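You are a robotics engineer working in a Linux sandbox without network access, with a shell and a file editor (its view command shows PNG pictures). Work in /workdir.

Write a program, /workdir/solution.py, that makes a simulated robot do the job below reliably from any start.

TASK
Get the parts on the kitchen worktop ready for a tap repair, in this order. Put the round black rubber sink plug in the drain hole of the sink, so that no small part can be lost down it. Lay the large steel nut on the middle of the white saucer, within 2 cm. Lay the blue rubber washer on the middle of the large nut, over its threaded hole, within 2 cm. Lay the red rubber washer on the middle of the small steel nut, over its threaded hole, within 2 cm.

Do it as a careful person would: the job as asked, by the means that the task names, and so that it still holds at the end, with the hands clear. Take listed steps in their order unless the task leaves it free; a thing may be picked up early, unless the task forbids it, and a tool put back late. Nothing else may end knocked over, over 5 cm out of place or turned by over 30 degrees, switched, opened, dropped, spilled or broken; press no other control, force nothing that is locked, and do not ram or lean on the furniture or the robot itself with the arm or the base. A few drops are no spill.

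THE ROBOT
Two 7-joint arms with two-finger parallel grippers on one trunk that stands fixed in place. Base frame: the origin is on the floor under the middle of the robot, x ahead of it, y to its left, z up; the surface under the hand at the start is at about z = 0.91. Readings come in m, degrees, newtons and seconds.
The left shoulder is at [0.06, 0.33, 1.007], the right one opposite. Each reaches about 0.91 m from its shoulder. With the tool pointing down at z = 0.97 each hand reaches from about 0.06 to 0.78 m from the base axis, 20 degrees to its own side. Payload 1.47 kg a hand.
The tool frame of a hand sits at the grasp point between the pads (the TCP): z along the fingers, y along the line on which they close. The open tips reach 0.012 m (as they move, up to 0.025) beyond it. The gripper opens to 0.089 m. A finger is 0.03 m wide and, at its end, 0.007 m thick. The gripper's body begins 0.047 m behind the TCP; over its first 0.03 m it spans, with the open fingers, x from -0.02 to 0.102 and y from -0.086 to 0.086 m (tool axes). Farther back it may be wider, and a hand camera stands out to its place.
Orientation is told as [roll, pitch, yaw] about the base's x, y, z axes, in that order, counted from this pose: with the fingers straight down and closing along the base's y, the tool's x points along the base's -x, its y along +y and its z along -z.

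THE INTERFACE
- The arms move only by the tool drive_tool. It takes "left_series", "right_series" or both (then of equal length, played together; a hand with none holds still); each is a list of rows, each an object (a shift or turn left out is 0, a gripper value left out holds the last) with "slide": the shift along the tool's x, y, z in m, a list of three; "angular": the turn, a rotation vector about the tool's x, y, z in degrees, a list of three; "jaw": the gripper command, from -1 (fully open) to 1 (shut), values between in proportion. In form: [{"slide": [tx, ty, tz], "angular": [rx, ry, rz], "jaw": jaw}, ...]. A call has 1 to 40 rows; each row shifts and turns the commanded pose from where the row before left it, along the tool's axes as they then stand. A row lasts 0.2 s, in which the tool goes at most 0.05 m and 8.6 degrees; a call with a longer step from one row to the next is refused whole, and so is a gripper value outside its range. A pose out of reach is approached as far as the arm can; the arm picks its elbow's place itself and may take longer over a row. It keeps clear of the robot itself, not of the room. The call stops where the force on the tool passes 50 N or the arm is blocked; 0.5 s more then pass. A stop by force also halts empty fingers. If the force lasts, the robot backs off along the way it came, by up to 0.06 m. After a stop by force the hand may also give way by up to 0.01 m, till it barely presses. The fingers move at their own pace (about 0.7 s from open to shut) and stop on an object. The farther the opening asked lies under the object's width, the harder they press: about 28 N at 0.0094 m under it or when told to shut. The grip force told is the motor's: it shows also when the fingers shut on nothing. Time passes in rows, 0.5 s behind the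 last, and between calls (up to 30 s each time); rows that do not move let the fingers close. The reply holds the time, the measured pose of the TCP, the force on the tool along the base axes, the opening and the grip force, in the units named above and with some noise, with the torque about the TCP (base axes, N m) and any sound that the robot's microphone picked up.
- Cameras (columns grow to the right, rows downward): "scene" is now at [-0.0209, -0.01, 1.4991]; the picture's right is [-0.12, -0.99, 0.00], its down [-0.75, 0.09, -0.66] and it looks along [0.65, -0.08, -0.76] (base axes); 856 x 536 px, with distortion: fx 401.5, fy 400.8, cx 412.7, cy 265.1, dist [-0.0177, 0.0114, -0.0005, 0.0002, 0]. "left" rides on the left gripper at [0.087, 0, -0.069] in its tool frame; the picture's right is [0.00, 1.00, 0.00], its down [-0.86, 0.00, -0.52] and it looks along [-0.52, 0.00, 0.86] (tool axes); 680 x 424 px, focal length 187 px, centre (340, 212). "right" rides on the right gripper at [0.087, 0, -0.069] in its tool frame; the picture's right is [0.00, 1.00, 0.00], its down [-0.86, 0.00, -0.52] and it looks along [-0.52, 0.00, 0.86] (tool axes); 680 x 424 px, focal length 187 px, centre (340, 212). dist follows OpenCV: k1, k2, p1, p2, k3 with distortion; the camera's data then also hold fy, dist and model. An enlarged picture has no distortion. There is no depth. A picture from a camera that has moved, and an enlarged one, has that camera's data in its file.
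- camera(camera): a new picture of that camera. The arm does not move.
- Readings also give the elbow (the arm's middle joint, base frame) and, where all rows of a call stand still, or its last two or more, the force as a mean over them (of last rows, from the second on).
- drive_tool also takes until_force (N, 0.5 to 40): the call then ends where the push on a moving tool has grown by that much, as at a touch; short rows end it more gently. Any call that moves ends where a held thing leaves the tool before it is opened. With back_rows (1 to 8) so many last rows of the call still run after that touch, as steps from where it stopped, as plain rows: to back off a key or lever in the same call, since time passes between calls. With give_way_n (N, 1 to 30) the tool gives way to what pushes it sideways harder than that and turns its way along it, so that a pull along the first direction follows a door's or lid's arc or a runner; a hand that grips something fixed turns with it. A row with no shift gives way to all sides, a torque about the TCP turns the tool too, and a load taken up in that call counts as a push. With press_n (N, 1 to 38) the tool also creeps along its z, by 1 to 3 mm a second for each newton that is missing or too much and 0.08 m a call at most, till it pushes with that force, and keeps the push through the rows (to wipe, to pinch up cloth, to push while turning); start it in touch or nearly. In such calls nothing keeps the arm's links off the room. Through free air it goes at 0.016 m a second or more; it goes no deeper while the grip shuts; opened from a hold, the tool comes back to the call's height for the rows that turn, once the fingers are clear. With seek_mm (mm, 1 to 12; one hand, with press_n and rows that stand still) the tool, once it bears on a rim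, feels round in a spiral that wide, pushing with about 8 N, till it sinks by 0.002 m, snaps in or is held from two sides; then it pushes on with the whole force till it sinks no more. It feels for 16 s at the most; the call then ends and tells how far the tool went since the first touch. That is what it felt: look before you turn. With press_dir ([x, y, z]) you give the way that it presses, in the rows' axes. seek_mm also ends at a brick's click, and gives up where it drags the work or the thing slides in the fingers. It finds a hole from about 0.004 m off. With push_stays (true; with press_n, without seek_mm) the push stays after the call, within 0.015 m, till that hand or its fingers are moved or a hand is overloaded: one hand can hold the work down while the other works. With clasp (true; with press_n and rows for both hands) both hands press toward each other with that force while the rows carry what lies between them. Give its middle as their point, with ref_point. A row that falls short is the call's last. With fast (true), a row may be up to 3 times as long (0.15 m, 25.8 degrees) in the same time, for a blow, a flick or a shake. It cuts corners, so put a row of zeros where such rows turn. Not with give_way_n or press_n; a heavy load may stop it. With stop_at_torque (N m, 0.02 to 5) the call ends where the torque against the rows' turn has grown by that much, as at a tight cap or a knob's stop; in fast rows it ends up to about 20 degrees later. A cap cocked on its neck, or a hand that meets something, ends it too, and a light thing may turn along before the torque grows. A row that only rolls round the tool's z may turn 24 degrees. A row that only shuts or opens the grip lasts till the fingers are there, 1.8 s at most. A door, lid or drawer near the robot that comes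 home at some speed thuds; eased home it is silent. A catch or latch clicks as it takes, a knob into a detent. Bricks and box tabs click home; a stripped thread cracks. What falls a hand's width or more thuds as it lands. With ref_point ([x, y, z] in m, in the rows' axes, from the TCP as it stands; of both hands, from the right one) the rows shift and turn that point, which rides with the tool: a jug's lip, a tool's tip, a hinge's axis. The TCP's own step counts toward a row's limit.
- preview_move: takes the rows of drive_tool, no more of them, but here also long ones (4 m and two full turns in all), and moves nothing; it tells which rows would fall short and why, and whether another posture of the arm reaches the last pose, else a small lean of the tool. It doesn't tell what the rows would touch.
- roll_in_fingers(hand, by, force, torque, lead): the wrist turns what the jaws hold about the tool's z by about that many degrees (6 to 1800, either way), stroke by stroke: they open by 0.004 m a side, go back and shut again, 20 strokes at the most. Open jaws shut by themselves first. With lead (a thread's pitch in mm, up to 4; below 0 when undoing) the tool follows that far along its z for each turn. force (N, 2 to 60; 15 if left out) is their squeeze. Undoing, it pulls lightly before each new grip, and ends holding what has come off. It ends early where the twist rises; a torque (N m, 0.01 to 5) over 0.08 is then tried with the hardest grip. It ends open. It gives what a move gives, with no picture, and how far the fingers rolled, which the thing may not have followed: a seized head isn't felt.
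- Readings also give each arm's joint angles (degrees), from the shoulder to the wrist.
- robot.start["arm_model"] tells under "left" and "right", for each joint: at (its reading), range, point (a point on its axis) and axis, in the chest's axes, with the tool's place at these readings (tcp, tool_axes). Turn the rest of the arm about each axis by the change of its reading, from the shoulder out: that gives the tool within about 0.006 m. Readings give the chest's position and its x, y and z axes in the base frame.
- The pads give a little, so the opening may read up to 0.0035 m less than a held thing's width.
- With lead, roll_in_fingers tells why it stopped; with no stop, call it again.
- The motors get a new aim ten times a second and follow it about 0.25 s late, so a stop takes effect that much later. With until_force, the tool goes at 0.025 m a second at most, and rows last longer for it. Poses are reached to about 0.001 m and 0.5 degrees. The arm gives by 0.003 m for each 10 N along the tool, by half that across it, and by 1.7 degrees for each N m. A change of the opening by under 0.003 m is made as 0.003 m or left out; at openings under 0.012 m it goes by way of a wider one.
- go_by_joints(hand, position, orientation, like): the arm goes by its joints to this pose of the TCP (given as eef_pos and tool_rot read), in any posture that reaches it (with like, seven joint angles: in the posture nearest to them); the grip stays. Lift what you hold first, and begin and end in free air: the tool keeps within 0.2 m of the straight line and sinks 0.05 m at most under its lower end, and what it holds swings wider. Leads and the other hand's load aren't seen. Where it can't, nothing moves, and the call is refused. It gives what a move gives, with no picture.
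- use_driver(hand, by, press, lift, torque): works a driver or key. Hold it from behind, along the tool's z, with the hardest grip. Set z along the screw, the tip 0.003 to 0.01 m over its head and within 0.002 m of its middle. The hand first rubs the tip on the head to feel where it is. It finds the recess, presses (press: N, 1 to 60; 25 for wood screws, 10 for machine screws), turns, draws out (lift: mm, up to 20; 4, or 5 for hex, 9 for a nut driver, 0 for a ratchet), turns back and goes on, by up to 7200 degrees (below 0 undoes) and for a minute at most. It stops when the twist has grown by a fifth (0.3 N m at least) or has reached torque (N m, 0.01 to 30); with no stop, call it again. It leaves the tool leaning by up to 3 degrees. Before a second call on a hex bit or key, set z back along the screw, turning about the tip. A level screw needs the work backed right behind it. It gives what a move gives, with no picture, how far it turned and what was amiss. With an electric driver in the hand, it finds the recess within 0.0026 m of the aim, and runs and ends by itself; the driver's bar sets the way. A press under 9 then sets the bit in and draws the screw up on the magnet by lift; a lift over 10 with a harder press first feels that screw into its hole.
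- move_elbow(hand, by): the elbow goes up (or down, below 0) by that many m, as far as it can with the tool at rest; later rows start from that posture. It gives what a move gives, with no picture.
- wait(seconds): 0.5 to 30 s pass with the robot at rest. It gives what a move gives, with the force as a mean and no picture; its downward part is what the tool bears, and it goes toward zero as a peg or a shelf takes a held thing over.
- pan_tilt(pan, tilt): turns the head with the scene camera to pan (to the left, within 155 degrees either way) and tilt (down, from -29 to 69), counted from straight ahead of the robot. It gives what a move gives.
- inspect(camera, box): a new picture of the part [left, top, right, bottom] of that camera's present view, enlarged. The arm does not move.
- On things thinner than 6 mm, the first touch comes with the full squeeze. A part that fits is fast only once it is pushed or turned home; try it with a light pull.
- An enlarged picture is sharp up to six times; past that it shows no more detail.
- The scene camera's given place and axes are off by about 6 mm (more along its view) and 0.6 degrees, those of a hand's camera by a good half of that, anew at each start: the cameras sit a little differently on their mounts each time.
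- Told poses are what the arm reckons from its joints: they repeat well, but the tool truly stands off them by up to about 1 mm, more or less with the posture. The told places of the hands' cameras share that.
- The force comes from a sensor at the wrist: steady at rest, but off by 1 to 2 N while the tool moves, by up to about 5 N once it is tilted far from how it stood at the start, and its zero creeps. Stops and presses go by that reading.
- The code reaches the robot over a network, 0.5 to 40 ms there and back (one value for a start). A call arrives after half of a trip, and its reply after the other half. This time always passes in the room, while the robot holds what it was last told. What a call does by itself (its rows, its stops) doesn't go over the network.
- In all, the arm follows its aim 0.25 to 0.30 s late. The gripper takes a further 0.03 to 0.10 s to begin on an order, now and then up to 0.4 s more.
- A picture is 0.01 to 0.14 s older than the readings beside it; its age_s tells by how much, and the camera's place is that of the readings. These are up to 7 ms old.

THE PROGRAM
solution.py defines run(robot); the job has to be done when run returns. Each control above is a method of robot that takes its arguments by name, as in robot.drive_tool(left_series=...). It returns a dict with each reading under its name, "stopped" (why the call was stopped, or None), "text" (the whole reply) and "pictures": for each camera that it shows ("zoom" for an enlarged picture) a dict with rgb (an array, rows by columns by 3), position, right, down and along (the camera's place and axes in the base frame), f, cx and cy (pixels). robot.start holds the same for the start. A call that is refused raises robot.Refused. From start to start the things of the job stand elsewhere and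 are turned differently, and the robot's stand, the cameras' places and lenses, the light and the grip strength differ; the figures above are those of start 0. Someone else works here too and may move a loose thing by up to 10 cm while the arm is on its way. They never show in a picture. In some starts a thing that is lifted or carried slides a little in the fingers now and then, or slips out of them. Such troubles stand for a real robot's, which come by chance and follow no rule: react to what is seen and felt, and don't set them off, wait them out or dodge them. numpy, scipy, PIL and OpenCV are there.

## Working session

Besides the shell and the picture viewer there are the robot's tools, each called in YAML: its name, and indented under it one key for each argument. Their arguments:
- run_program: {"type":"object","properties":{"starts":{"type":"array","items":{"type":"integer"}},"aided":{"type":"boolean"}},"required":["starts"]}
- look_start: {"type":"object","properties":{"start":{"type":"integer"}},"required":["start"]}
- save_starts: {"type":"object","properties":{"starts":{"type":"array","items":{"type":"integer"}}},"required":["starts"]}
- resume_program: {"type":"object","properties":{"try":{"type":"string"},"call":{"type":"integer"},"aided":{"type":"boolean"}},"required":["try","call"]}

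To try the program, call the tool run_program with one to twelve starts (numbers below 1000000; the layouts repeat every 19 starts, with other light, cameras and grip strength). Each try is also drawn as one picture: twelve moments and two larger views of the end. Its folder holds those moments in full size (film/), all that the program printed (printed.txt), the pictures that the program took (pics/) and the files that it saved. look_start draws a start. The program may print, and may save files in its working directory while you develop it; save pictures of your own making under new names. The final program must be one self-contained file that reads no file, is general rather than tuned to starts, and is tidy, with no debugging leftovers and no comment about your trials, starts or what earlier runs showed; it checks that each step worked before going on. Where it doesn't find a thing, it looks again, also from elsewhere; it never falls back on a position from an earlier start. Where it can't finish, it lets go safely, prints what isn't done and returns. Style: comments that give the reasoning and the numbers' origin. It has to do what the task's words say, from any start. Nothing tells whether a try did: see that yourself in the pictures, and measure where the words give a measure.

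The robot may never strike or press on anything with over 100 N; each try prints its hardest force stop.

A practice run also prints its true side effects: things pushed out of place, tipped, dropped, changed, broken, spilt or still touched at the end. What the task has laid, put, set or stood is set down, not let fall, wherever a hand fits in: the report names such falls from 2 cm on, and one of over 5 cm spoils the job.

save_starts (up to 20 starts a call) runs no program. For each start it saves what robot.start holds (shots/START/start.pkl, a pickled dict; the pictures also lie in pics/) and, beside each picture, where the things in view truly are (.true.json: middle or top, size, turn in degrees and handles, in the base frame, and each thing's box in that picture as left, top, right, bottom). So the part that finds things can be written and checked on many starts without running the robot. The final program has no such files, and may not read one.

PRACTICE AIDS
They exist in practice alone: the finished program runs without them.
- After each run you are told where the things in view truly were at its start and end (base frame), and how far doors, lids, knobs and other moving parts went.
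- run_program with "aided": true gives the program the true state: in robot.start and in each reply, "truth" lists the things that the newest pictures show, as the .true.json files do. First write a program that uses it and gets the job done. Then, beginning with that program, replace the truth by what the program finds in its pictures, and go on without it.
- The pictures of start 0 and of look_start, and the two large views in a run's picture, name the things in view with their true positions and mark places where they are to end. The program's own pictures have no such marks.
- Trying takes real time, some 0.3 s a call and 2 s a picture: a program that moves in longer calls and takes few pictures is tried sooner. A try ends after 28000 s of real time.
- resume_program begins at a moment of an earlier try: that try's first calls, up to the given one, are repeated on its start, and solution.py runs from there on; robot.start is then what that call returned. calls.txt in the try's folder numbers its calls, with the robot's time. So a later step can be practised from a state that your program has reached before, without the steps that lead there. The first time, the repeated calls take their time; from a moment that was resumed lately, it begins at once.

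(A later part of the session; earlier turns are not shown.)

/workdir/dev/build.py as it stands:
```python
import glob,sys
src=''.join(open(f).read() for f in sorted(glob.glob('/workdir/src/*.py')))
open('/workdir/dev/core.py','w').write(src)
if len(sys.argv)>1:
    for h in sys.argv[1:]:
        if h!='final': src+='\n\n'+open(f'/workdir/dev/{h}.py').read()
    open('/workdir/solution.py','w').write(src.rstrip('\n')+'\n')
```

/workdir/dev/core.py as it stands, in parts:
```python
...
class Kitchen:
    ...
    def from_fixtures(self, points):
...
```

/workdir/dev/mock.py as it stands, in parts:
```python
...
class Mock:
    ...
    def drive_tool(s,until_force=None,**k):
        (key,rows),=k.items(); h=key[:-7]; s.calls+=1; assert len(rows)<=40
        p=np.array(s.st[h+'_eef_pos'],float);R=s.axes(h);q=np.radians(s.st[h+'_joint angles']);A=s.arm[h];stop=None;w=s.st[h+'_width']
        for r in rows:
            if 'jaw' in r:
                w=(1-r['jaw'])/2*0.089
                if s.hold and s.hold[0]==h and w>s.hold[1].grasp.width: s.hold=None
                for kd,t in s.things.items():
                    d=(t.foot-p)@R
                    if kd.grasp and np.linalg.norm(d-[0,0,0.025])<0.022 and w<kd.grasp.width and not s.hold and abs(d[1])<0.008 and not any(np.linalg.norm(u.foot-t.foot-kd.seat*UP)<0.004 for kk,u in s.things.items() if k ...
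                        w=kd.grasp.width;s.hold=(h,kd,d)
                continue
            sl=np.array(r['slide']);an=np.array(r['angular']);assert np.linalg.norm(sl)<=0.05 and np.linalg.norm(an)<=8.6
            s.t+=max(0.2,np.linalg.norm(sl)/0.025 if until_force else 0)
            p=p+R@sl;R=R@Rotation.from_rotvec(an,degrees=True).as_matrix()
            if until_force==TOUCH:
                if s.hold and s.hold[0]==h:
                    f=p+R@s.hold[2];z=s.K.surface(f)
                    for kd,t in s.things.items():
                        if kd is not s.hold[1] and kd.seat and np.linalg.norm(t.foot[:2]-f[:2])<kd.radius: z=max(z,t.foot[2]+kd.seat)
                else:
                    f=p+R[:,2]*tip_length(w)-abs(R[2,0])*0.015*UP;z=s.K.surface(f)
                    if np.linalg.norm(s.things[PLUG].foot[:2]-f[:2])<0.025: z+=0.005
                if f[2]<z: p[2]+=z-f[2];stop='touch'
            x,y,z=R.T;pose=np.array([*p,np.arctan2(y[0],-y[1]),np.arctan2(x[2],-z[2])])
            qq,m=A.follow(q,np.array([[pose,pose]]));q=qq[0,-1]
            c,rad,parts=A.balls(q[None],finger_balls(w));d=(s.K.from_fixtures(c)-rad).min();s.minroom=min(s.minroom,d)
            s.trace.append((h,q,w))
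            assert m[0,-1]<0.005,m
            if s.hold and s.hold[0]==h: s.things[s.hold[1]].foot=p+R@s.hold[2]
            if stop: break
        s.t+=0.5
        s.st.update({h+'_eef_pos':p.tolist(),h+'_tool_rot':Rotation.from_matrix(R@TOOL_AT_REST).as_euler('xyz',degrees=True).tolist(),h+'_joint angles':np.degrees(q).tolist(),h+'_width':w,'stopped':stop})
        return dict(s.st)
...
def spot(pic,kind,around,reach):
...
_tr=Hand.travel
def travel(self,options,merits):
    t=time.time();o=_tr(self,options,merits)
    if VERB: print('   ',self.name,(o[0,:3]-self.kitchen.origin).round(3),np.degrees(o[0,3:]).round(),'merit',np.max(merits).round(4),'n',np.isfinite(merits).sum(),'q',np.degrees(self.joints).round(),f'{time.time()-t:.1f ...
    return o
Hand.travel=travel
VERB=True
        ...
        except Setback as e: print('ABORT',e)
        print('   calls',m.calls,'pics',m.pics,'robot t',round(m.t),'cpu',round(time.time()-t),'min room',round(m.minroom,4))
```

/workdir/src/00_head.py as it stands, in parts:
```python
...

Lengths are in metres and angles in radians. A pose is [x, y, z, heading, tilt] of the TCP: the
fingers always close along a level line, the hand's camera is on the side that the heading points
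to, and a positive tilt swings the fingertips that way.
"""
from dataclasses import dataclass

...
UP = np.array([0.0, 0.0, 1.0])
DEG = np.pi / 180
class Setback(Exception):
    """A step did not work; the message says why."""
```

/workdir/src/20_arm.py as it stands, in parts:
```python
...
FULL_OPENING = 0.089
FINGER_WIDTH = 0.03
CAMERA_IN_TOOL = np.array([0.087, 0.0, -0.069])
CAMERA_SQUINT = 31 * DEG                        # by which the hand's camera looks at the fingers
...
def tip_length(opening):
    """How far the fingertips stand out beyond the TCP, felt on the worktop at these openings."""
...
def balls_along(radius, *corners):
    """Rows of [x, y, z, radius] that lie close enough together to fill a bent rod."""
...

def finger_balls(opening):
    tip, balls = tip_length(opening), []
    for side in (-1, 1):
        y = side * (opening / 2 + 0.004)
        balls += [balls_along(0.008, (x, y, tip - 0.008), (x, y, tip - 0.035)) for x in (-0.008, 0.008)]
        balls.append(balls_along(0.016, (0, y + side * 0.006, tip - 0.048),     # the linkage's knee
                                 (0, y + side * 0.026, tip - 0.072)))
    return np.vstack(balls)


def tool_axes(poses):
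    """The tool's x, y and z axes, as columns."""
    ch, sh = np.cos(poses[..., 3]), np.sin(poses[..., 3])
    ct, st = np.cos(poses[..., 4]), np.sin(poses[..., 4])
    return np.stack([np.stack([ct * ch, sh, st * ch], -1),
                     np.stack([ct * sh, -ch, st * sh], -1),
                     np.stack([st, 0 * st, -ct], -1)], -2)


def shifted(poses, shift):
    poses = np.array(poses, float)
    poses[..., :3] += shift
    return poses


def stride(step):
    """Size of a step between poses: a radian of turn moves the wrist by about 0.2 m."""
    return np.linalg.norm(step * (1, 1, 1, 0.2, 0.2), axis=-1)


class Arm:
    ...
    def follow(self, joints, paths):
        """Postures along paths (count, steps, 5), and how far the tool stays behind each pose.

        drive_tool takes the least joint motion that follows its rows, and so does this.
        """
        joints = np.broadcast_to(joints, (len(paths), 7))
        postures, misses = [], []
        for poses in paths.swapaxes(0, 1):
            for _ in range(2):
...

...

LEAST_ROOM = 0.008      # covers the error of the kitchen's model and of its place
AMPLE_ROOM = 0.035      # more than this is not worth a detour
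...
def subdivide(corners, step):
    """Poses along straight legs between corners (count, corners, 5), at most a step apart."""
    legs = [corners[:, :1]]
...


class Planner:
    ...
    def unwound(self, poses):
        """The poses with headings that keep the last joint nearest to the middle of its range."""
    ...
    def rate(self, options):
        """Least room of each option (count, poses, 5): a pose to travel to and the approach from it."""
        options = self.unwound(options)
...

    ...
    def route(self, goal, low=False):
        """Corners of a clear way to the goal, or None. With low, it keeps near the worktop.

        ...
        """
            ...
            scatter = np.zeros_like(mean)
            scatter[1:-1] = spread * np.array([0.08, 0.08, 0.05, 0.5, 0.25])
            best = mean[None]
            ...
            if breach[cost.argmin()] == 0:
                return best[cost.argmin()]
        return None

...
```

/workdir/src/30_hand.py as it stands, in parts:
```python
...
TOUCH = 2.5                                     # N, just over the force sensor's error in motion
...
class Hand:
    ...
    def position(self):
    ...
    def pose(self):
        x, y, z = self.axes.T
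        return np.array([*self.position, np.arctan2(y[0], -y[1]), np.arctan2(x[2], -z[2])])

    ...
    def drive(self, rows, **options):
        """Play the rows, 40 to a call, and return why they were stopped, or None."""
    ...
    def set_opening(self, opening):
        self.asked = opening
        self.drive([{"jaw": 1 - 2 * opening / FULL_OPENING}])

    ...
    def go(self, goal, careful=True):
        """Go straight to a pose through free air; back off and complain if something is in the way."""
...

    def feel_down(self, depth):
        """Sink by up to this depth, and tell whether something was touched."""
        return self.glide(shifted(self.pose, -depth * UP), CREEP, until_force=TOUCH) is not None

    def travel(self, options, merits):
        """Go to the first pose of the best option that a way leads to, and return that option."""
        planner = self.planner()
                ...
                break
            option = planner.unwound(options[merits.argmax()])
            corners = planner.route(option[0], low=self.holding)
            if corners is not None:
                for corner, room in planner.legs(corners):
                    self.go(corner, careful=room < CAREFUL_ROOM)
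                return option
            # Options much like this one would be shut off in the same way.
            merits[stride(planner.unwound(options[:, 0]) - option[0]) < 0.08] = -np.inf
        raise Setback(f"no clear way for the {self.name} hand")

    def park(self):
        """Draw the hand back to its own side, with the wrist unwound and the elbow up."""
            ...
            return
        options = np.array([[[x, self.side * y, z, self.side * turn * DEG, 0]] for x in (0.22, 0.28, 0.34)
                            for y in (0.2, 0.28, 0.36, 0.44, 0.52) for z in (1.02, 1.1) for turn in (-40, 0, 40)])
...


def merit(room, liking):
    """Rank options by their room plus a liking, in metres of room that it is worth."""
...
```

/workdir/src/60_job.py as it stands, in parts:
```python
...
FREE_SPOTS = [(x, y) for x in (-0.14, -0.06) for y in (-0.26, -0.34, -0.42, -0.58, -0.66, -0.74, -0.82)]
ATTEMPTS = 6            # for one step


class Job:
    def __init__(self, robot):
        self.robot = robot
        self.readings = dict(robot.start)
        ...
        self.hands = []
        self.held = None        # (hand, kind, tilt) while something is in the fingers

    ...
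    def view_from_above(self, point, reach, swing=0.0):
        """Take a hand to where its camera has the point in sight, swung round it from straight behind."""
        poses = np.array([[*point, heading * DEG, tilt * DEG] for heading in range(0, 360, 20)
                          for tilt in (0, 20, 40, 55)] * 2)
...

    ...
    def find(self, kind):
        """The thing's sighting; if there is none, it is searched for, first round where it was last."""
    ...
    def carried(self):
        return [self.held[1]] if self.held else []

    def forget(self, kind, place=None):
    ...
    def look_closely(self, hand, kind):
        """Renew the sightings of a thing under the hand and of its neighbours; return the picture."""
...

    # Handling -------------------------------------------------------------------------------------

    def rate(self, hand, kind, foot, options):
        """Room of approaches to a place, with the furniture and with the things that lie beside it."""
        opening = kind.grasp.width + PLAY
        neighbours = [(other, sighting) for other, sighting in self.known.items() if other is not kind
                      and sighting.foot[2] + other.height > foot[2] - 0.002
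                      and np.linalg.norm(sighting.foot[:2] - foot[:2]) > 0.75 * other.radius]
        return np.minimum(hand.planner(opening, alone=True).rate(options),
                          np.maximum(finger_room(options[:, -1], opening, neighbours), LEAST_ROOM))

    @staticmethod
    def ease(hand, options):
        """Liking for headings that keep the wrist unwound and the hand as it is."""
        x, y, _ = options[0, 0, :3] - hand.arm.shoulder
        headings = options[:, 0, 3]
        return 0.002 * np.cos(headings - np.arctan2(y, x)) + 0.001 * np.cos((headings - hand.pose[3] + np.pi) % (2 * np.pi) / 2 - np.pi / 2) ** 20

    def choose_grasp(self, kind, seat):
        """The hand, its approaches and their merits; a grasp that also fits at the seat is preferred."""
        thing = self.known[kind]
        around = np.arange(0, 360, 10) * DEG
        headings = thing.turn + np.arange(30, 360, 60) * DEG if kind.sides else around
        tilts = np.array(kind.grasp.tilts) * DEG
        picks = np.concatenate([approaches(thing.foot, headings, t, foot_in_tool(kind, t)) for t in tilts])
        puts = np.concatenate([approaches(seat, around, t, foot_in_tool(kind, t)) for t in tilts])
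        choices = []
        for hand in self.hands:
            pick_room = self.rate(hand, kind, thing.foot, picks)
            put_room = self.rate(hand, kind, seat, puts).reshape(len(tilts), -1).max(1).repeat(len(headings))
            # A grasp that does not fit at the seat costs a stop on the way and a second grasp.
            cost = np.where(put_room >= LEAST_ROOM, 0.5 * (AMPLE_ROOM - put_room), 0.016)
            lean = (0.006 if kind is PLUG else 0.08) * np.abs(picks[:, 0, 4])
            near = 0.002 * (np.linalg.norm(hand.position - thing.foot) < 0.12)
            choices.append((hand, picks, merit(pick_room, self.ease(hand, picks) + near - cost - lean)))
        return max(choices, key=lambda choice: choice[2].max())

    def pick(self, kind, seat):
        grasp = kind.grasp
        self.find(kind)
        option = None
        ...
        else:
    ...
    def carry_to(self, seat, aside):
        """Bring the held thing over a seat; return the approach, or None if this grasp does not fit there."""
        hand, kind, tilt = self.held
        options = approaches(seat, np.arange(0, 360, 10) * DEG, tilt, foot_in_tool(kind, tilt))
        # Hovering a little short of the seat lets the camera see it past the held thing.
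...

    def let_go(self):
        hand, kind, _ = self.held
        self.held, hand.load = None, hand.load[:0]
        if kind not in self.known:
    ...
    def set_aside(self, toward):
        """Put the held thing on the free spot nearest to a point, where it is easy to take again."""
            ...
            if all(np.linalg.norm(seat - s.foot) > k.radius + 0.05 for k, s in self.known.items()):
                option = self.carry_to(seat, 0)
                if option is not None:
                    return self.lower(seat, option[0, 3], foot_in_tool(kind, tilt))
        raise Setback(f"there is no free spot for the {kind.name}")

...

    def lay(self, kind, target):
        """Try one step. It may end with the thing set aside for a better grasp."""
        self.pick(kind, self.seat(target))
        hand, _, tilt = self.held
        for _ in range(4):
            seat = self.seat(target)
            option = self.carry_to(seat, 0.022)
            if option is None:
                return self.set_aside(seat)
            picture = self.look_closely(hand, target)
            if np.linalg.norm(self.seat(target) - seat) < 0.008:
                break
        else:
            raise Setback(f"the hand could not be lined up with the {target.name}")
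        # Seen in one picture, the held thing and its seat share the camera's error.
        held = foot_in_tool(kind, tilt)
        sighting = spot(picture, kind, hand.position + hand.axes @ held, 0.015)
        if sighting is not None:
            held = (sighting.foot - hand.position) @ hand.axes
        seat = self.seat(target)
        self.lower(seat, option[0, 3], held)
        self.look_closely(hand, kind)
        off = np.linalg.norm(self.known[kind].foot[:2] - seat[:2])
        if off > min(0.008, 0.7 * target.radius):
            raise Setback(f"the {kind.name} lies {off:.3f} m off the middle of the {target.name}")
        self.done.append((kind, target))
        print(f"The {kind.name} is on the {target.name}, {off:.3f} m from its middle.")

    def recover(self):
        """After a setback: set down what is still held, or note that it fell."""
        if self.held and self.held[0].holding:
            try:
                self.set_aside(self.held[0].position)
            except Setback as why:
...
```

View /workdir/dev/t.png

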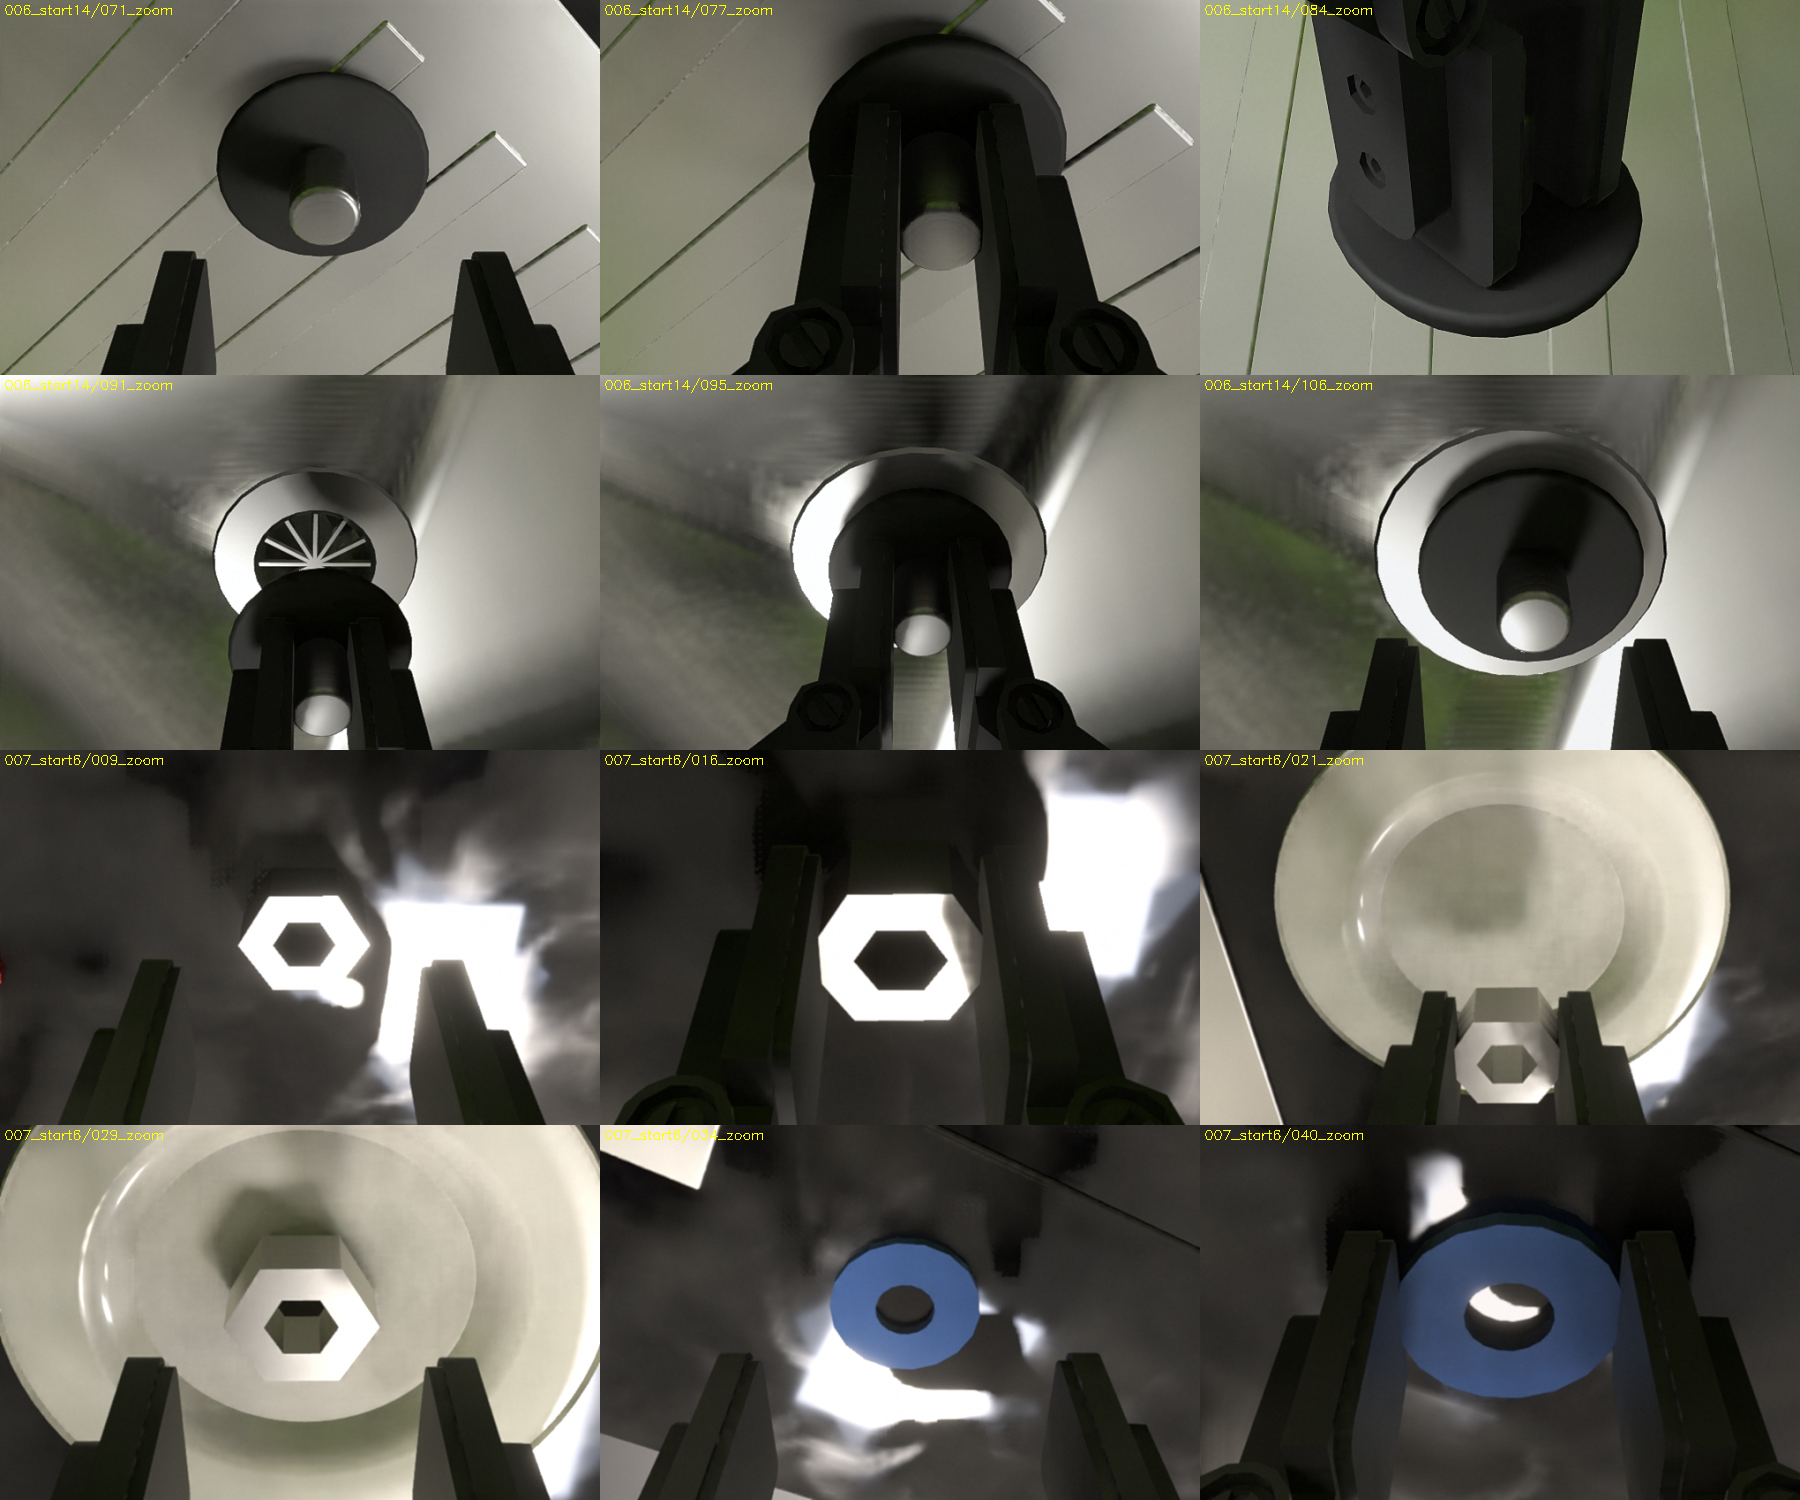

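```bash
cd /workdir && python3 - <<'EOF'
import re
def sub(f,a,b,n=1):
    s=open(f).read(); assert a in s,(f,a); open(f,'w').write(s.replace(a,b) if n==0 else s.replace(a,b,n))
sub('src/00_head.py','''A pose is [x, y, z, heading, tilt] of the TCP: the
fingers always close along a level line, the hand's camera is on the side that the heading points
to, and a positive tilt swings the fingertips that way.''','''A pose is [x, y, z, heading, tilt, roll] of the
TCP. The hand's camera is on the side that the heading points to, a positive tilt swings the
fingertips that way, and a positive roll swings them to the left of it.''')
f='src/20_arm.py'
sub(f,'''FINGER_WIDTH = 0.03
''','''FINGER_WIDTH, FINGER_TIP = 0.03, 0.007
''')
s=open(f).read()
a=s.index('def finger_balls'); b=s.index('def shifted')
s=s[:a]+'''def finger_balls(opening):
    """A finger thickens from its tip up to the knee of its linkage."""
    tip, balls = tip_length(opening), []
    for side in (-1, 1):
        for radius, x, (y0, z0), (y1, z1) in ((0.008, -0.008, (0.002, 0.008), (0.011, 0.035)),
                                              (0.008, 0.008, (0.002, 0.008), (0.011, 0.035)),
                                              (0.016, 0.0, (0.01, 0.048), (0.03, 0.072))):
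            balls.append(balls_along(radius, (x, side * (opening / 2 + y0), tip - z0),
                                     (x, side * (opening / 2 + y1), tip - z1)))
    return np.vstack(balls)


def tool_axes(poses):
    """The tool's x, y and z axes, as columns."""
    (ch, ct, cr), (sh, st, sr) = (np.moveaxis(f(poses[..., 3:]), -1, 0) for f in (np.cos, np.sin))
    ahead = np.stack([ch, sh, 0 * ch], -1)
    left = np.stack([-sh * cr, ch * cr, sr], -1)
    up = np.stack([sh * sr, -ch * sr, cr], -1)
    ct, st = ct[..., None], st[..., None]
    return np.stack([ct * ahead + st * up, -left, st * ahead - ct * up], -1)


'''+s[b:]
s=s.replace('(1, 1, 1, 0.2, 0.2)','(1, 1, 1, 0.2, 0.2, 0.2)').replace('(count, steps, 5)','(count, steps, 6)').replace('(count, corners, 5)','(count, corners, 6)').replace('(count, poses, 5)','(count, poses, 6)')
s=s.replace('[0.08, 0.08, 0.05, 0.5, 0.25]','[0.08, 0.08, 0.05, 0.5, 0.25, 0.08]')
s=s.replace('LEAST_ROOM = 0.008 ','LEAST_ROOM = 0.006 ')
open(f,'w').write(s)
f='src/30_hand.py'
sub(f,'np.arctan2(x[2], -z[2])])','np.arctan2(x[2], -z[2]), -np.arcsin(y[2])])')
sub(f,'self.side * turn * DEG, 0]]','self.side * turn * DEG, 0, 0]]')
sub(f,'''and return that option."""''','''and return its index."""''')
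sub(f,'''            option = planner.unwound(options[merits.argmax()])
            corners = planner.route(option[0], low=self.holding)
''','''            best = merits.argmax()
            corners = planner.route(options[best, 0], low=self.holding)
''')
sub(f,'''                return option
''','''                return best
''')
sub(f,'''            merits[stride(planner.unwound(options[:, 0]) - option[0]) < 0.08] = -np.inf''','''            goals = planner.unwound(options[:, 0])
            merits[stride(goals - goals[best]) < 0.08] = -np.inf''')
EOF
cat > src/40_things.py <<'EOF'
# --------------------------------------------------------------------------------------------------
# The loose things and how they are held. Sizes were measured in enlarged pictures.
# --------------------------------------------------------------------------------------------------

@dataclass(frozen=True)
class Grasp:
    width: float        # of the part between the fingers
    opening: float      # of the fingers on their way down
    squeeze: float      # how much under the width they are asked to shut: 11 N on rubber, 28 N on steel
    ledge: float        # height of what the open fingertips come down on
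    gap: float          # by which the shut fingertips stay above that
    slant: float        # by how much the edge of a tilted fingertip may rise where it holds
    tilts: tuple        # degrees
    rolls: tuple = (0,)


@dataclass(frozen=True)
class Kind:
    name: str
    radius: float
    height: float
    seat: float = 0.0   # height at which a thing laid on it rests
    sides: int = 0      # 0 if it is round
    grasp: Grasp = None


@dataclass
class Sighting:
    foot: np.ndarray    # the middle of its underside
    turn: float = 0.0   # heading that a flat of a nut faces


# The plug is taken by its knob, which allows the steep tilts that get under and behind the tap.
PLUG = Kind("sink plug", 0.027, 0.026,
            grasp=Grasp(0.015, 0.028, 0.009, 0.007, 0.001, 0.008, tuple(range(-35, 66, 10)), (-22, 0, 22)))
LARGE_NUT = Kind("large nut", 0.0145, 0.013, 0.013, 6, Grasp(0.025, 0.041, 0.009, 0, 0.003, 0.004, (0, 10, 20, 30)))
BLUE_WASHER = Kind("blue washer", 0.0175, 0.003, grasp=Grasp(0.035, 0.049, 0.004, 0, 0.0003, 0.0015, (0, 8, 16)))
RED_WASHER = Kind("red washer", 0.012, 0.003, grasp=Grasp(0.0235, 0.038, 0.004, 0, 0.0003, 0.0015, (0, 8, 16)))
SMALL_NUT = Kind("small nut", 0.009, 0.008, 0.008, 6)
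SAUCER = Kind("saucer", 0.06, 0.018, 0.0045)
KEY_TAG = Kind("key tag", 0.016, 0.003)         # not part of the job, but fingers must miss it
DRAIN = Kind("drain", 0.04, 0.0)

LOOSE = (PLUG, SAUCER, LARGE_NUT, SMALL_NUT, BLUE_WASHER, RED_WASHER, KEY_TAG)
STEPS = ((PLUG, DRAIN), (LARGE_NUT, SAUCER), (BLUE_WASHER, LARGE_NUT), (RED_WASHER, SMALL_NUT))

FEEL = 0.005            # the last stretch, which is made straight down and by touch
HOVER = 0.036           # from here the hand's camera has the thing in the middle of its picture
HEADINGS = np.arange(0, 360, 15)


def all_stances(headings, tilts, rolls=(0,), shares=(0,)):
    """Ways to hold a thing: rows of heading, tilt, roll, and where along the pads it sits (-1 to 1)."""
    return np.stack(np.meshgrid(headings, tilts, rolls, shares), -1).reshape(-1, 4) * (DEG, DEG, DEG, 1)


def upright(tilt):
    """The axis of a held thing, in the tool's axes; the pads square it up, whatever the roll."""
    return np.stack([np.sin(tilt), 0 * tilt, -np.cos(tilt)], -1)


def foot_in_tool(kind, stances):
    """Where the foot of a well-held thing is, in the tool's axes.

    A tilted fingertip has one corner lowest; the thing has to be near enough to that corner
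    for the pad to reach down its side. Of two rolled fingers, one comes down before the other.
    """
    grasp, (_, tilt, roll, share) = kind.grasp, stances.T
    way, rise = np.where(tilt < 0, -1, 1), np.abs(np.tan(tilt)) + 1e-6
    first, last = -grasp.slant * rise, np.minimum(FINGER_WIDTH * np.cos(tilt), grasp.slant / rise)
    ahead = (way * (first + last) + share * (last - first)) / 2
    below = grasp.ledge + grasp.gap + (grasp.opening / 2 + FINGER_TIP) * np.abs(np.sin(roll))
    return np.stack([ahead * np.cos(tilt) - below * np.sin(tilt) - way * FINGER_WIDTH / 2, 0 * tilt,
                     ahead * np.sin(tilt) + below * np.cos(tilt) + tip_length(grasp.width)], -1)


def approaches(kind, foot, stances, held=None):
    """For each stance: the pose to hover at, halfway, where feeling begins, and with the thing at foot."""
    held = foot_in_tool(kind, stances) if held is None else held
    poses = np.column_stack([np.tile(foot, (len(stances), 1)), stances[:, :3]])
    axes = tool_axes(poses)
    gripped = 0.75 * kind.height                # the height at which rolled fingers straddle it
    poses[:, :3] += gripped * UP - np.einsum("nij,nj->ni", axes, held + gripped * upright(stances[:, 1]))
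    near = shifted(poses, FEEL * UP)
    # Back out along the fingers, but rise enough to travel even when they lie nearly flat.
    back = -HOVER * axes[..., 2]
    back[:, 2] = np.maximum(back[:, 2], 0.024)
    return np.stack([shifted(near, back), shifted(near, back / 2), near, poses], 1)


def squared(kind, sighting, stances):
    """The stances turned by as little as it takes for the pads to meet two flats of a nut."""
    stances = np.array(stances)
    if kind.sides:
        pitch = 2 * np.pi / kind.sides
        stances[..., 0] -= (stances[..., 0] - sighting.turn) % pitch - pitch / 2
    return stances


def finger_room(poses, opening, neighbours):
    """Room between the fingertips and (kind, sighting) pairs; those are seen closely, so it counts triple."""
    axes = tool_axes(poses)
    tips = poses[:, :3] + tip_length(opening) * axes[..., 2]
    room = np.full(len(poses), AMPLE_ROOM)
    for kind, sighting in neighbours:
        offset = (sighting.foot - tips) * (1, 1, 0)
        across = np.abs((offset * axes[..., 1]).sum(1))
        along = np.sqrt(np.maximum((offset ** 2).sum(1) - across ** 2, 0))
        outer = opening / 2 + FINGER_TIP + 0.4 * kind.height
        distance = np.hypot(np.maximum(along - FINGER_WIDTH / 2, 0), np.maximum(across - outer, 0))
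        room = np.minimum(room, LEAST_ROOM + 3 * (distance - kind.radius))
    return room


EOF
python3 - <<'EOF'
f='/workdir/src/60_job.py'
s=open(f).read()
s=s.replace("[[*point, heading * DEG, tilt * DEG] for","[[*point, heading * DEG, tilt * DEG, 0] for")
a=s.index('    # Handling ---'); b=s.index('    def let_go')
s=s[:a]+'''    # Handling -------------------------------------------------------------------------------------

    def rate(self, planner, kind, foot, stances, held=None):
        """Room of approaches to a place, with the furniture and with the things that lie beside it."""
        options = approaches(kind, foot, stances, held)
        neighbours = [(other, sighting) for other, sighting in self.known.items() if other is not kind
                      and sighting.foot[2] + other.height > foot[2] - 0.002
                      and np.linalg.norm(sighting.foot[:2] - foot[:2]) > 0.75 * other.radius]
        beside = finger_room(options[:, -1], kind.grasp.opening, neighbours)
        # Brushing past a loose thing is bad, but no reason to give up.
        return np.minimum(planner.rate(options), np.maximum(beside, LEAST_ROOM + 0.001 * np.exp(beside)))

    @staticmethod
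    def ease(hand, foot, stances):
        """Liking for headings that keep the wrist unwound, and for few turns of it."""
        x, y, _ = foot - hand.arm.shoulder
        return 0.002 * np.cos(stances[:, 0] - np.arctan2(y, x)) + 0.001 * np.cos(stances[:, 0] - hand.pose[3])

    def grasps(self, hand, kind, seat):
        """Stances in which a hand might take a thing, and their merits."""
        grasp, thing = kind.grasp, self.known[kind]
        planner = hand.planner(grasp.opening, alone=True)
        at_seat = self.rate(planner, kind, seat, all_stances(HEADINGS, grasp.tilts)).reshape(len(grasp.tilts), -1).max(1)

        def judge(stances):
            room = self.rate(planner, kind, thing.foot, stances)
            later = np.interp(stances[:, 1] / DEG, grasp.tilts, at_seat)
            # A grasp that does not fit at the seat costs a stop on the way and a second grasp.
            cost = np.where(later >= 2 * LEAST_ROOM, 0.4 * (AMPLE_ROOM - later), 0.012)
            cost += np.abs(stances[:, 1:]) @ (0.004 if kind is PLUG else 0.08, 0.02, 0.003)
            there = 0.002 * (np.linalg.norm(hand.position - thing.foot) < 0.12)
            # The less room there is, the more it alone counts.
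            return room, (self.ease(hand, thing.foot, stances) + there - cost) * np.maximum(room / AMPLE_ROOM, 0.2)

        stances = np.unique(squared(kind, thing, all_stances(HEADINGS, grasp.tilts, grasp.rolls)).round(6), axis=0)
        room, liking = judge(stances)
        # In a tight place the room is in a narrow range, which is sought round the best stances so far.
        limits = [(-np.inf, grasp.tilts[end] * DEG, grasp.rolls[end] * DEG, 0.6) for end in (0, -1)]
        for spread in (1, 0.6, 0.3) if kind is PLUG and room.max() > -0.03 else ():
            best = stances[np.argsort(room + liking)[-10:]].repeat(20, axis=0)
            more = planner.random.normal(best, spread * np.array([0.15, 0.1, 0.1, 0.5]))
            more[:, 1:] = np.clip(more[:, 1:], np.multiply(limits[0][1:], (1, 1, -1)), limits[1][1:])
            stances = np.vstack([stances, more])
            room, liking = np.hstack([(room, liking), judge(more)])
        return stances, merit(room, liking)

    def hover_over(self, kind, seat):
        """Bring open fingers over a thing, till two looks in a row agree; return the hand and its stance."""
        for _ in range(4):
            self.find(kind)
            hand, stances, merits = max(((hand, *self.grasps(hand, kind, seat)) for hand in self.hands),
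                                        key=lambda choice: choice[2].max())
            hand.other.park()
            hand.set_opening(kind.grasp.opening)
            stance = stances[[hand.travel(approaches(kind, self.known[kind].foot, stances), merits)]]
            for look in range(3):
                before = self.known[kind].foot
                self.look_closely(hand, kind)
                thing = self.known[kind]
                stance, shift = squared(kind, thing, stance), np.linalg.norm(thing.foot - before)
                if shift > 0.025 or self.rate(hand.planner(), kind, thing.foot, stance)[0] < 0.7 * LEAST_ROOM:
                    break
                if look and shift < 0.003:
                    return hand, stance
                hand.go(approaches(kind, thing.foot, stance)[0, 0])
        raise Setback(f"the hand could not be lined up with the {kind.name}")

    def pick(self, kind, seat):
        grasp = kind.grasp
        hand, stance = self.hover_over(kind, seat)
        hover, _, near, grip = approaches(kind, self.known[kind].foot, stance)[0]
        hand.go(near)
        # The fingertips go out as they shut, so they touch down open and are then raised by that.
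        lift = grasp.gap + (tip_length(grasp.width) - tip_length(hand.opening)) * np.cos(grip[4])
        touched = hand.feel_down(FEEL + lift + grasp.ledge + 0.004)
        grip[2], expected = hand.position[2] + lift, grip[2]
        if touched and abs(grip[2] - expected) < 0.004:
            hand.go(grip)
            hand.set_opening(grasp.width - grasp.squeeze)
            if hand.holding and abs(hand.opening - grasp.width) < 0.005:
                self.take_up(hand, kind, stance)
            else:
                hand.set_opening(grasp.opening)
        hand.go(near)
        hand.go(hover)
        if not self.held:
            raise Setback(f"the fingers missed the {kind.name}")

    def take_up(self, hand, kind, stance):
        """Note that the hand holds the thing, which from now on counts as a part of it."""
        self.held = Hold(hand, kind, stance[0, 1], foot_in_tool(kind, stance)[0])
        self.forget(kind)
        ring = np.array([(np.cos(angle), np.sin(angle), 0) for angle in np.arange(8) * 45 * DEG])
        level = tool_axes(np.array([0, 0, 0, 0, self.held.tilt, 0]))
        centres = self.held.foot + ((kind.radius - 0.008) * ring + 0.01 * UP) @ level
        hand.load = np.column_stack([centres, np.full(8, 0.008)])

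    def carry_to(self, seat, aside):
        """Bring the held thing over a seat; return the stance, or None if this grasp does not fit there."""
        hand, kind, tilt, foot = self.held
        stances = all_stances(np.arange(0, 360, 6), [tilt / DEG])
        options = approaches(kind, seat, stances, foot)
        # Hovering a little short of the seat lets the camera see it past the held thing.
        options[:, 0, :2] -= aside * np.column_stack([np.cos(stances[:, 0]), np.sin(stances[:, 0])])
        planner = hand.planner(kind.grasp.opening, alone=True)
        room = np.minimum(self.rate(planner, kind, seat, stances, foot), planner.rate(options[:, :1]))
        merits = merit(room, self.ease(hand, seat, stances))
        return stances[[hand.travel(options, merits)]] if merits.max() > -np.inf else None

    def lower(self, seat, stance, force=TOUCH):
        """Set the held thing down on a seat by touch, let go, and rise to where the camera sees it."""
        hand, kind, _, foot = self.held
        hover, halfway, near, down = approaches(kind, seat, stance, foot)[0]
        hand.go(halfway)
        hand.go(near)
        touched = hand.feel_down(FEEL + 0.006)
        if touched and hand.holding:
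            if force > TOUCH:
                hand.feel_down(0.008, force)
            hand.set_opening(kind.grasp.opening)
            self.known[kind] = Sighting(seat, stance[0, 0] + 90 * DEG)
        if not hand.holding:
            self.let_go()
        hand.go(near)
        hand.go(hover)
        if not touched:
            raise Setback(f"the {kind.name} met nothing where it was to be set down")

'''+s[b:]
s=s.replace("        hand, kind, _ = self.held\n        self.held, hand.load","        hand, kind, _, _ = self.held\n        self.held, hand.load")
s=s.replace('''        hand, kind, tilt = self.held
        spots =''','''        spots =''')
s=s.replace('''                option = self.carry_to(seat, 0)
                if option is not None:
                    return self.lower(seat, option[0, 3], foot_in_tool(kind, tilt))
        raise Setback(f"there is no free spot for the {kind.name}")''','''                stance = self.carry_to(seat, 0)
                if stance is not None:
                    return self.lower(seat, stance)
        raise Setback(f"there is no free spot for the {self.held.kind.name}")''')
a=s.index('    def lay(self'); b=s.index('    def recover')
s=s[:a]+'''    def lay(self, kind, target):
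        """Try one step. It may end with the thing set aside for a better grasp."""
        self.pick(kind, self.seat(target))
        hand, stance = self.held.hand, None
        for _ in range(6):
            seat, looked = self.seat(target), stance is not None
            if not looked or np.linalg.norm(seat - aim) > 0.012:
                stance, aim, looked = self.carry_to(seat, 0.022), seat, False
                if stance is None:
                    return self.set_aside(seat)
            picture = self.look_closely(hand, target)
            if looked and np.linalg.norm(self.seat(target) - seat) < 0.002:
                break
        else:
            raise Setback(f"the hand could not be lined up with the {target.name}")
        # The thing may have slid in the fingers. Seen in one picture, it and its seat share the camera's error.
        sighting = spot(picture, kind, hand.position + hand.axes @ self.held.foot, 0.015)
        if sighting is not None:
            self.held = self.held._replace(foot=(sighting.foot - hand.position) @ hand.axes)
        seat = self.seat(target)
        self.lower(seat, stance, PLUG_PUSH if kind is PLUG else TOUCH)
        self.look_closely(hand, kind)
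        off = np.linalg.norm(self.known[kind].foot[:2] - seat[:2])
        if off > min(0.008, 0.7 * target.radius):
            raise Setback(f"the {kind.name} lies {off:.3f} m off the middle of the {target.name}")
        self.done.append((kind, target))
        print(f"The {kind.name} is on the {target.name}, {off:.3f} m from its middle.")

'''+s[b:]
s=s.replace("self.held[0].holding","self.held.hand.holding").replace("self.held[0].position","self.held.hand.position").replace("[self.held[1]]","[self.held.kind]")
s=s.replace('''ATTEMPTS = 6            # for one step

''','''ATTEMPTS = 6            # for one step
PLUG_PUSH = 12          # N, with which the plug is pressed on to the drain

Hold = namedtuple("Hold", "hand kind tilt foot")    # the foot is in the tool's axes

''')
s=s.replace("        self.held = None        # (hand, kind, tilt) while something is in the fingers","        self.held = None        # a Hold while something is in the fingers")
open(f,'w').write(s)
f='/workdir/src/00_head.py'
s=open(f).read().replace("from dataclasses","from collections import namedtuple\nfrom dataclasses");open(f,'w').write(s)
f='/workdir/src/30_hand.py'
s=open(f).read().replace("def feel_down(self, depth):","def feel_down(self, depth, force=TOUCH):").replace("CREEP, until_force=TOUCH)","CREEP, until_force=force)")
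s=s.replace('''        self.asked = opening
        self.drive([{"jaw": 1 - 2 * opening / FULL_OPENING}])''','''        if opening != self.asked:
            self.asked = opening
            self.drive([{"jaw": 1 - 2 * opening / FULL_OPENING}])''')
open(f,'w').write(s)
f='/workdir/dev/mock.py'
s=open(f).read()
s=s.replace("np.arctan2(x[2],-z[2])])","np.arctan2(x[2],-z[2]),-np.arcsin(y[2])])").replace("z+=0.005","z+=0.007").replace("until_force==TOUCH","until_force in (TOUCH,PLUG_PUSH)")
s=s.replace("f=p+R[:,2]*tip_length(w)-abs(R[2,0])*0.015*UP;","f=p+R[:,2]*tip_length(w)-(abs(R[2,0])*0.015+abs(R[2,1])*(w/2+.007))*UP;")
s=s.replace("w=kd.grasp.width;s.hold=(h,kd,d)","w=kd.grasp.width;d=(t.foot+.75*kd.height*UP-p)@R-.75*kd.height*upright(np.arctan2(R[2,0],-R[2,2]));s.hold=(h,kd,d)")
s=s.replace("np.linalg.norm(d-[0,0,0.025])<0.022","np.linalg.norm(d-[0,0,0.025])<0.03").replace("abs(d[1])<0.008","abs(d[1])<0.012")
s=s.replace("t=time.time();o=_tr(self,options,merits)","t=time.time();i=_tr(self,options,merits);o=options[i]").replace("    return o\nHand","    return i\nHand")
open(f,'w').write(s)
EOF
python3 dev/build.py && OMP_NUM_THREADS=1 python3 dev/mock.py v 0 18 2>&1 | tail -50
```

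```text
== start 0 plug [ 0.039 -0.305  0.145]
    left [-0.185  0.065  1.1  ] [40.  0.  0.] merit 0.0339 n 17 q [  7. -38.  -8. 128.  -5.  90.  40.] 0.1s
    right [-0.305 -0.815  1.02 ] [0. 0. 0.] merit 0.041 n 78 q [ -8. -55. -28. 145. -22.  87. -24.] 0.1s
    left [ 0.002 -0.301  0.984] [ 25.  42. -22.] merit 0.0176 n 631 q [ -7.   6.  52. 122. -69.  40. 128.] 0.1s
    left [-0.036 -0.04   0.843] [48. 42.  0.] merit 0.0248 n 7 q [-20.   5.  45. 142. -72.  46. 130.] 0.5s
The sink plug is on the drain, 0.000 m from its middle.
    left [-0.185  0.145  1.02 ] [40.  0.  0.] merit 0.0363 n 27 q [ -9. -36. -10. 140.  -6.  76.  25.] 0.4s
    right [-0.238 -0.601  0.979] [321.   0.   0.] merit 0.0369 n 15 q [-17. -55.  17. 155.  14.  79.  29.] 0.1s
    right [-0.008 -0.692  0.984] [342.   0.   0.] merit 0.0379 n 54 q [-24.  -2.  15. 116.   1.  66.   9.] 0.1s
The large nut is on the saucer, 0.000 m from its middle.
    right [-0.238 -0.777  0.976] [330.   0.   0.] merit 0.038 n 72 q [-34. -41.   0. 150.   0.  71.  -4.] 0.1s
    right [-0.008 -0.692  0.993] [342.   0.   0.] merit 0.038 n 56 q [-25.  -2.  16. 115.   1.  67.   9.] 0.0s
The blue washer is on the large nut, 0.000 m from its middle.
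    right [-0.129 -0.855  0.976] [330.   0.   0.] merit 0.038 n 68 q [-37. -12.   2. 128.   1.  64.  -5.] 0.0s
    right [-0.212 -0.635  0.984] [348.   0.   0.] merit 0.0379 n 52 q [-21. -47.  14. 151.  11.  76.  -2.] 0.1s
The red washer is on the small nut, 0.000 m from its middle.
    right [-0.305 -0.815  1.02 ] [0. 0. 0.] merit 0.041 n 80 q [-31. -48. -13. 146. -10.  82. -38.] 0.1s
   calls 74 pics 27 robot t 104 cpu 4 min room 0.0289
== start 18 plug [ 0.186 -0.305  0.145]
    right [-0.305 -1.145  1.1  ] [0. 0. 0.] merit 0.0277 n 13 q [ 12. -55.  13. 135.  11.  99.  22.] 0.7s
    left [-0.305 -0.425  1.02 ] [0. 0. 0.] merit 0.041 n 78 q [-12. -54. -26. 145. -20.  86. -26.] 0.1s
    left [-0.021 -0.403  1.034] [20. 20.  0.] merit 0.0795 n 40 q [ -9. -12. -16. 125.  -2.  47.  -4.] 0.1s
    left [ 0.114 -0.399  1.063] [60. 40.  0.] merit 0.0544 n 8 q [ -8.   8.  -5. 104. -40.  46.  70.] 0.0s
    left [ 0.195 -0.325  0.991] [29. 12. 22.] merit 0.0026 n 2 q [-14.  53.  -6.  39. -19.  81.  11.] 0.4s
    left [-0.061 -0.262  0.996] [48. 12.  0.] merit 0.0379 n 53 q [-19.   4. -22. 112.  -0.  53.   7.] 0.6s
    left [-0.07  -0.27   0.988] [45. 15.  0.] merit 0.038 n 1050 q [-19.  -1. -22. 119.  -2.  47.   5.] 0.0s
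    left [-0.032 -0.018  0.843] [30. 15.  0.] merit 0.0353 n 9 q [-44.  54. -19.  63.  27.  54. -39.] 0.4s
The sink plug is on the drain, 0.000 m from its middle.
    left [-0.156 -0.531  0.979] [50.  0.  0.] merit 0.0376 n 27 q [ -8. -30.  -6. 143.  -4.  67.  38.] 0.6s
    left [ 0.007 -0.575  0.984] [18.  0.  0.] merit 0.0378 n 57 q [  1.   0.  -6. 114.   0.  66.  13.] 0.0s
The large nut is on the saucer, 0.000 m from its middle.
    left [-0.082 -0.606  0.976] [0. 0. 0.] merit 0.038 n 69 q [  3. -17.  -4. 133.  -1.  64.  -0.] 0.0s
    left [ 0.006 -0.57   0.993] [6. 0. 0.] merit 0.038 n 57 q [  1.  -0.  -6. 113.  -0.  67.   1.] 0.0s
The blue washer is on the large nut, 0.000 m from its middle.
    left [-0.056 -0.848  0.976] [345.   0.   0.] merit 0.0379 n 69 q [ 18.  -0.  11. 115.   0.  65.  15.] 0.1s
    left [-0.007 -0.839  0.984] [0. 0. 0.] merit 0.0378 n 49 q [ 17.   7.   9. 106.  -1.  67.  27.] 0.0s
The red washer is on the small nut, 0.000 m from its middle.
    left [-0.305 -0.425  1.02 ] [0. 0. 0.] merit 0.041 n 80 q [ -9. -55. -27. 145. -22.  87. -24.] 0.1s
   calls 96 pics 35 robot t 147 cpu 7 min room 0.0059
```

```bash
cd /workdir && (OMP_NUM_THREADS=1 timeout 500 python3 dev/mock.py 1 2 3 4 5 6 7 8 9 > /tmp/a.txt 2>&1 & OMP_NUM_THREADS=1 timeout 500 python3 dev/mock.py 10 11 12 13 14 15 16 17 > /tmp/b.txt 2>&1; wait); cat /tmp/a.txt /tmp/b.txt | grep -v "from its middle"
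```

```text
== start 1 plug [ 0.077 -0.473  0.145]
   calls 79 pics 25 robot t 107 cpu 6 min room 0.0328
== start 2 plug [ 0.189 -0.249  0.145]
   calls 81 pics 36 robot t 123 cpu 6 min room 0.0022
== start 3 plug [-0.005 -0.294  0.145]
   calls 76 pics 25 robot t 114 cpu 4 min room 0.0217
== start 4 plug [ 0.182 -0.391  0.145]
   calls 83 pics 22 robot t 130 cpu 6 min room 0.0102
== start 5 plug [ 0.168 -0.427  0.145]
   calls 77 pics 25 robot t 115 cpu 5 min room 0.0266
== start 6 plug [ 0.037 -0.261  0.145]
   calls 76 pics 23 robot t 113 cpu 4 min room 0.0017
== start 7 plug [ 0.155 -0.446  0.145]
   calls 76 pics 35 robot t 112 cpu 4 min room 0.0164
== start 8 plug [ 0.208 -0.274  0.145]
   calls 99 pics 42 robot t 154 cpu 6 min room -0.0012
== start 9 plug [ 0.034 -0.463  0.145]
   calls 78 pics 42 robot t 118 cpu 5 min room 0.0179
== start 10 plug [ 0.131 -0.428  0.145]
   calls 77 pics 25 robot t 114 cpu 5 min room -0.0317
== start 11 plug [ 0.205 -0.341  0.145]
   calls 78 pics 34 robot t 128 cpu 5 min room 0.01
== start 12 plug [ 0.21  -0.24   0.145]
   calls 81 pics 36 robot t 112 cpu 6 min room 0.0277
== start 13 plug [ 0.187 -0.252  0.145]
   calls 81 pics 35 robot t 132 cpu 6 min room 0.025
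== start 14 plug [-0.014 -0.439  0.145]
   calls 94 pics 25 robot t 160 cpu 6 min room 0.0331
== start 15 plug [ 0.122 -0.469  0.145]
   calls 77 pics 25 robot t 110 cpu 5 min room 0.0299
== start 16 plug [ 0.039 -0.255  0.145]
   calls 77 pics 25 robot t 115 cpu 5 min room 0.02
== start 17 plug [ 0.054 -0.37   0.145]
   calls 79 pics 25 robot t 127 cpu 6 min room 0.0007
```

```bash
cd /workdir && python3 - <<'EOF'
f='/workdir/dev/mock.py'
s=open(f).read()
s=s.replace("d=(s.K.from_fixtures(c)-rad).min();s.minroom=min(s.minroom,d)","dd=(s.K.from_fixtures(c)-rad)[0];d=dd.min()\n            if d<s.minroom: s.minroom=d;s.where=(s.calls,h,int(parts[dd.argmin()]),(c[0,dd.argmin()]-s.K.origin).round(3))")
s=s.replace("round(m.minroom,4))","round(m.minroom,4),m.where)")
open(f,'w').write(s)
EOF
(OMP_NUM_THREADS=1 timeout 500 python3 dev/mock.py 2 6 8 > /tmp/a.txt 2>&1 & OMP_NUM_THREADS=1 timeout 500 python3 dev/mock.py 10 17 4 11 > /tmp/b.txt 2>&1; wait); cat /tmp/a.txt /tmp/b.txt | grep -v "from its middle"
```

```text
== start 2 plug [ 0.189 -0.249  0.145]
   calls 81 pics 36 robot t 123 cpu 6 min room 0.0022 (4, 'left', 0, array([-0.105,  0.151,  1.341]))
== start 6 plug [ 0.037 -0.261  0.145]
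   calls 76 pics 23 robot t 113 cpu 4 min room 0.0017 (3, 'left', 0, array([-0.104,  0.149,  1.341]))
== start 8 plug [ 0.208 -0.274  0.145]
   calls 99 pics 42 robot t 154 cpu 6 min room -0.0012 (3, 'right', 0, array([-0.129, -0.873,  1.388]))
== start 10 plug [ 0.131 -0.428  0.145]
   calls 77 pics 25 robot t 114 cpu 5 min room -0.0317 (3, 'left', 0, array([-0.098,  0.137,  1.451]))
== start 17 plug [ 0.054 -0.37   0.145]
   calls 79 pics 25 robot t 127 cpu 5 min room 0.0007 (4, 'left', 0, array([-0.093,  0.13 ,  1.34 ]))
== start 4 plug [ 0.182 -0.391  0.145]
   calls 83 pics 22 robot t 130 cpu 6 min room 0.0102 (1, 'right', 0, array([-0.14 , -0.705,  1.382]))
== start 11 plug [ 0.205 -0.341  0.145]
   calls 78 pics 34 robot t 128 cpu 5 min room 0.01 (13, 'right', 1, array([ 0.177, -0.416,  1.034]))
```

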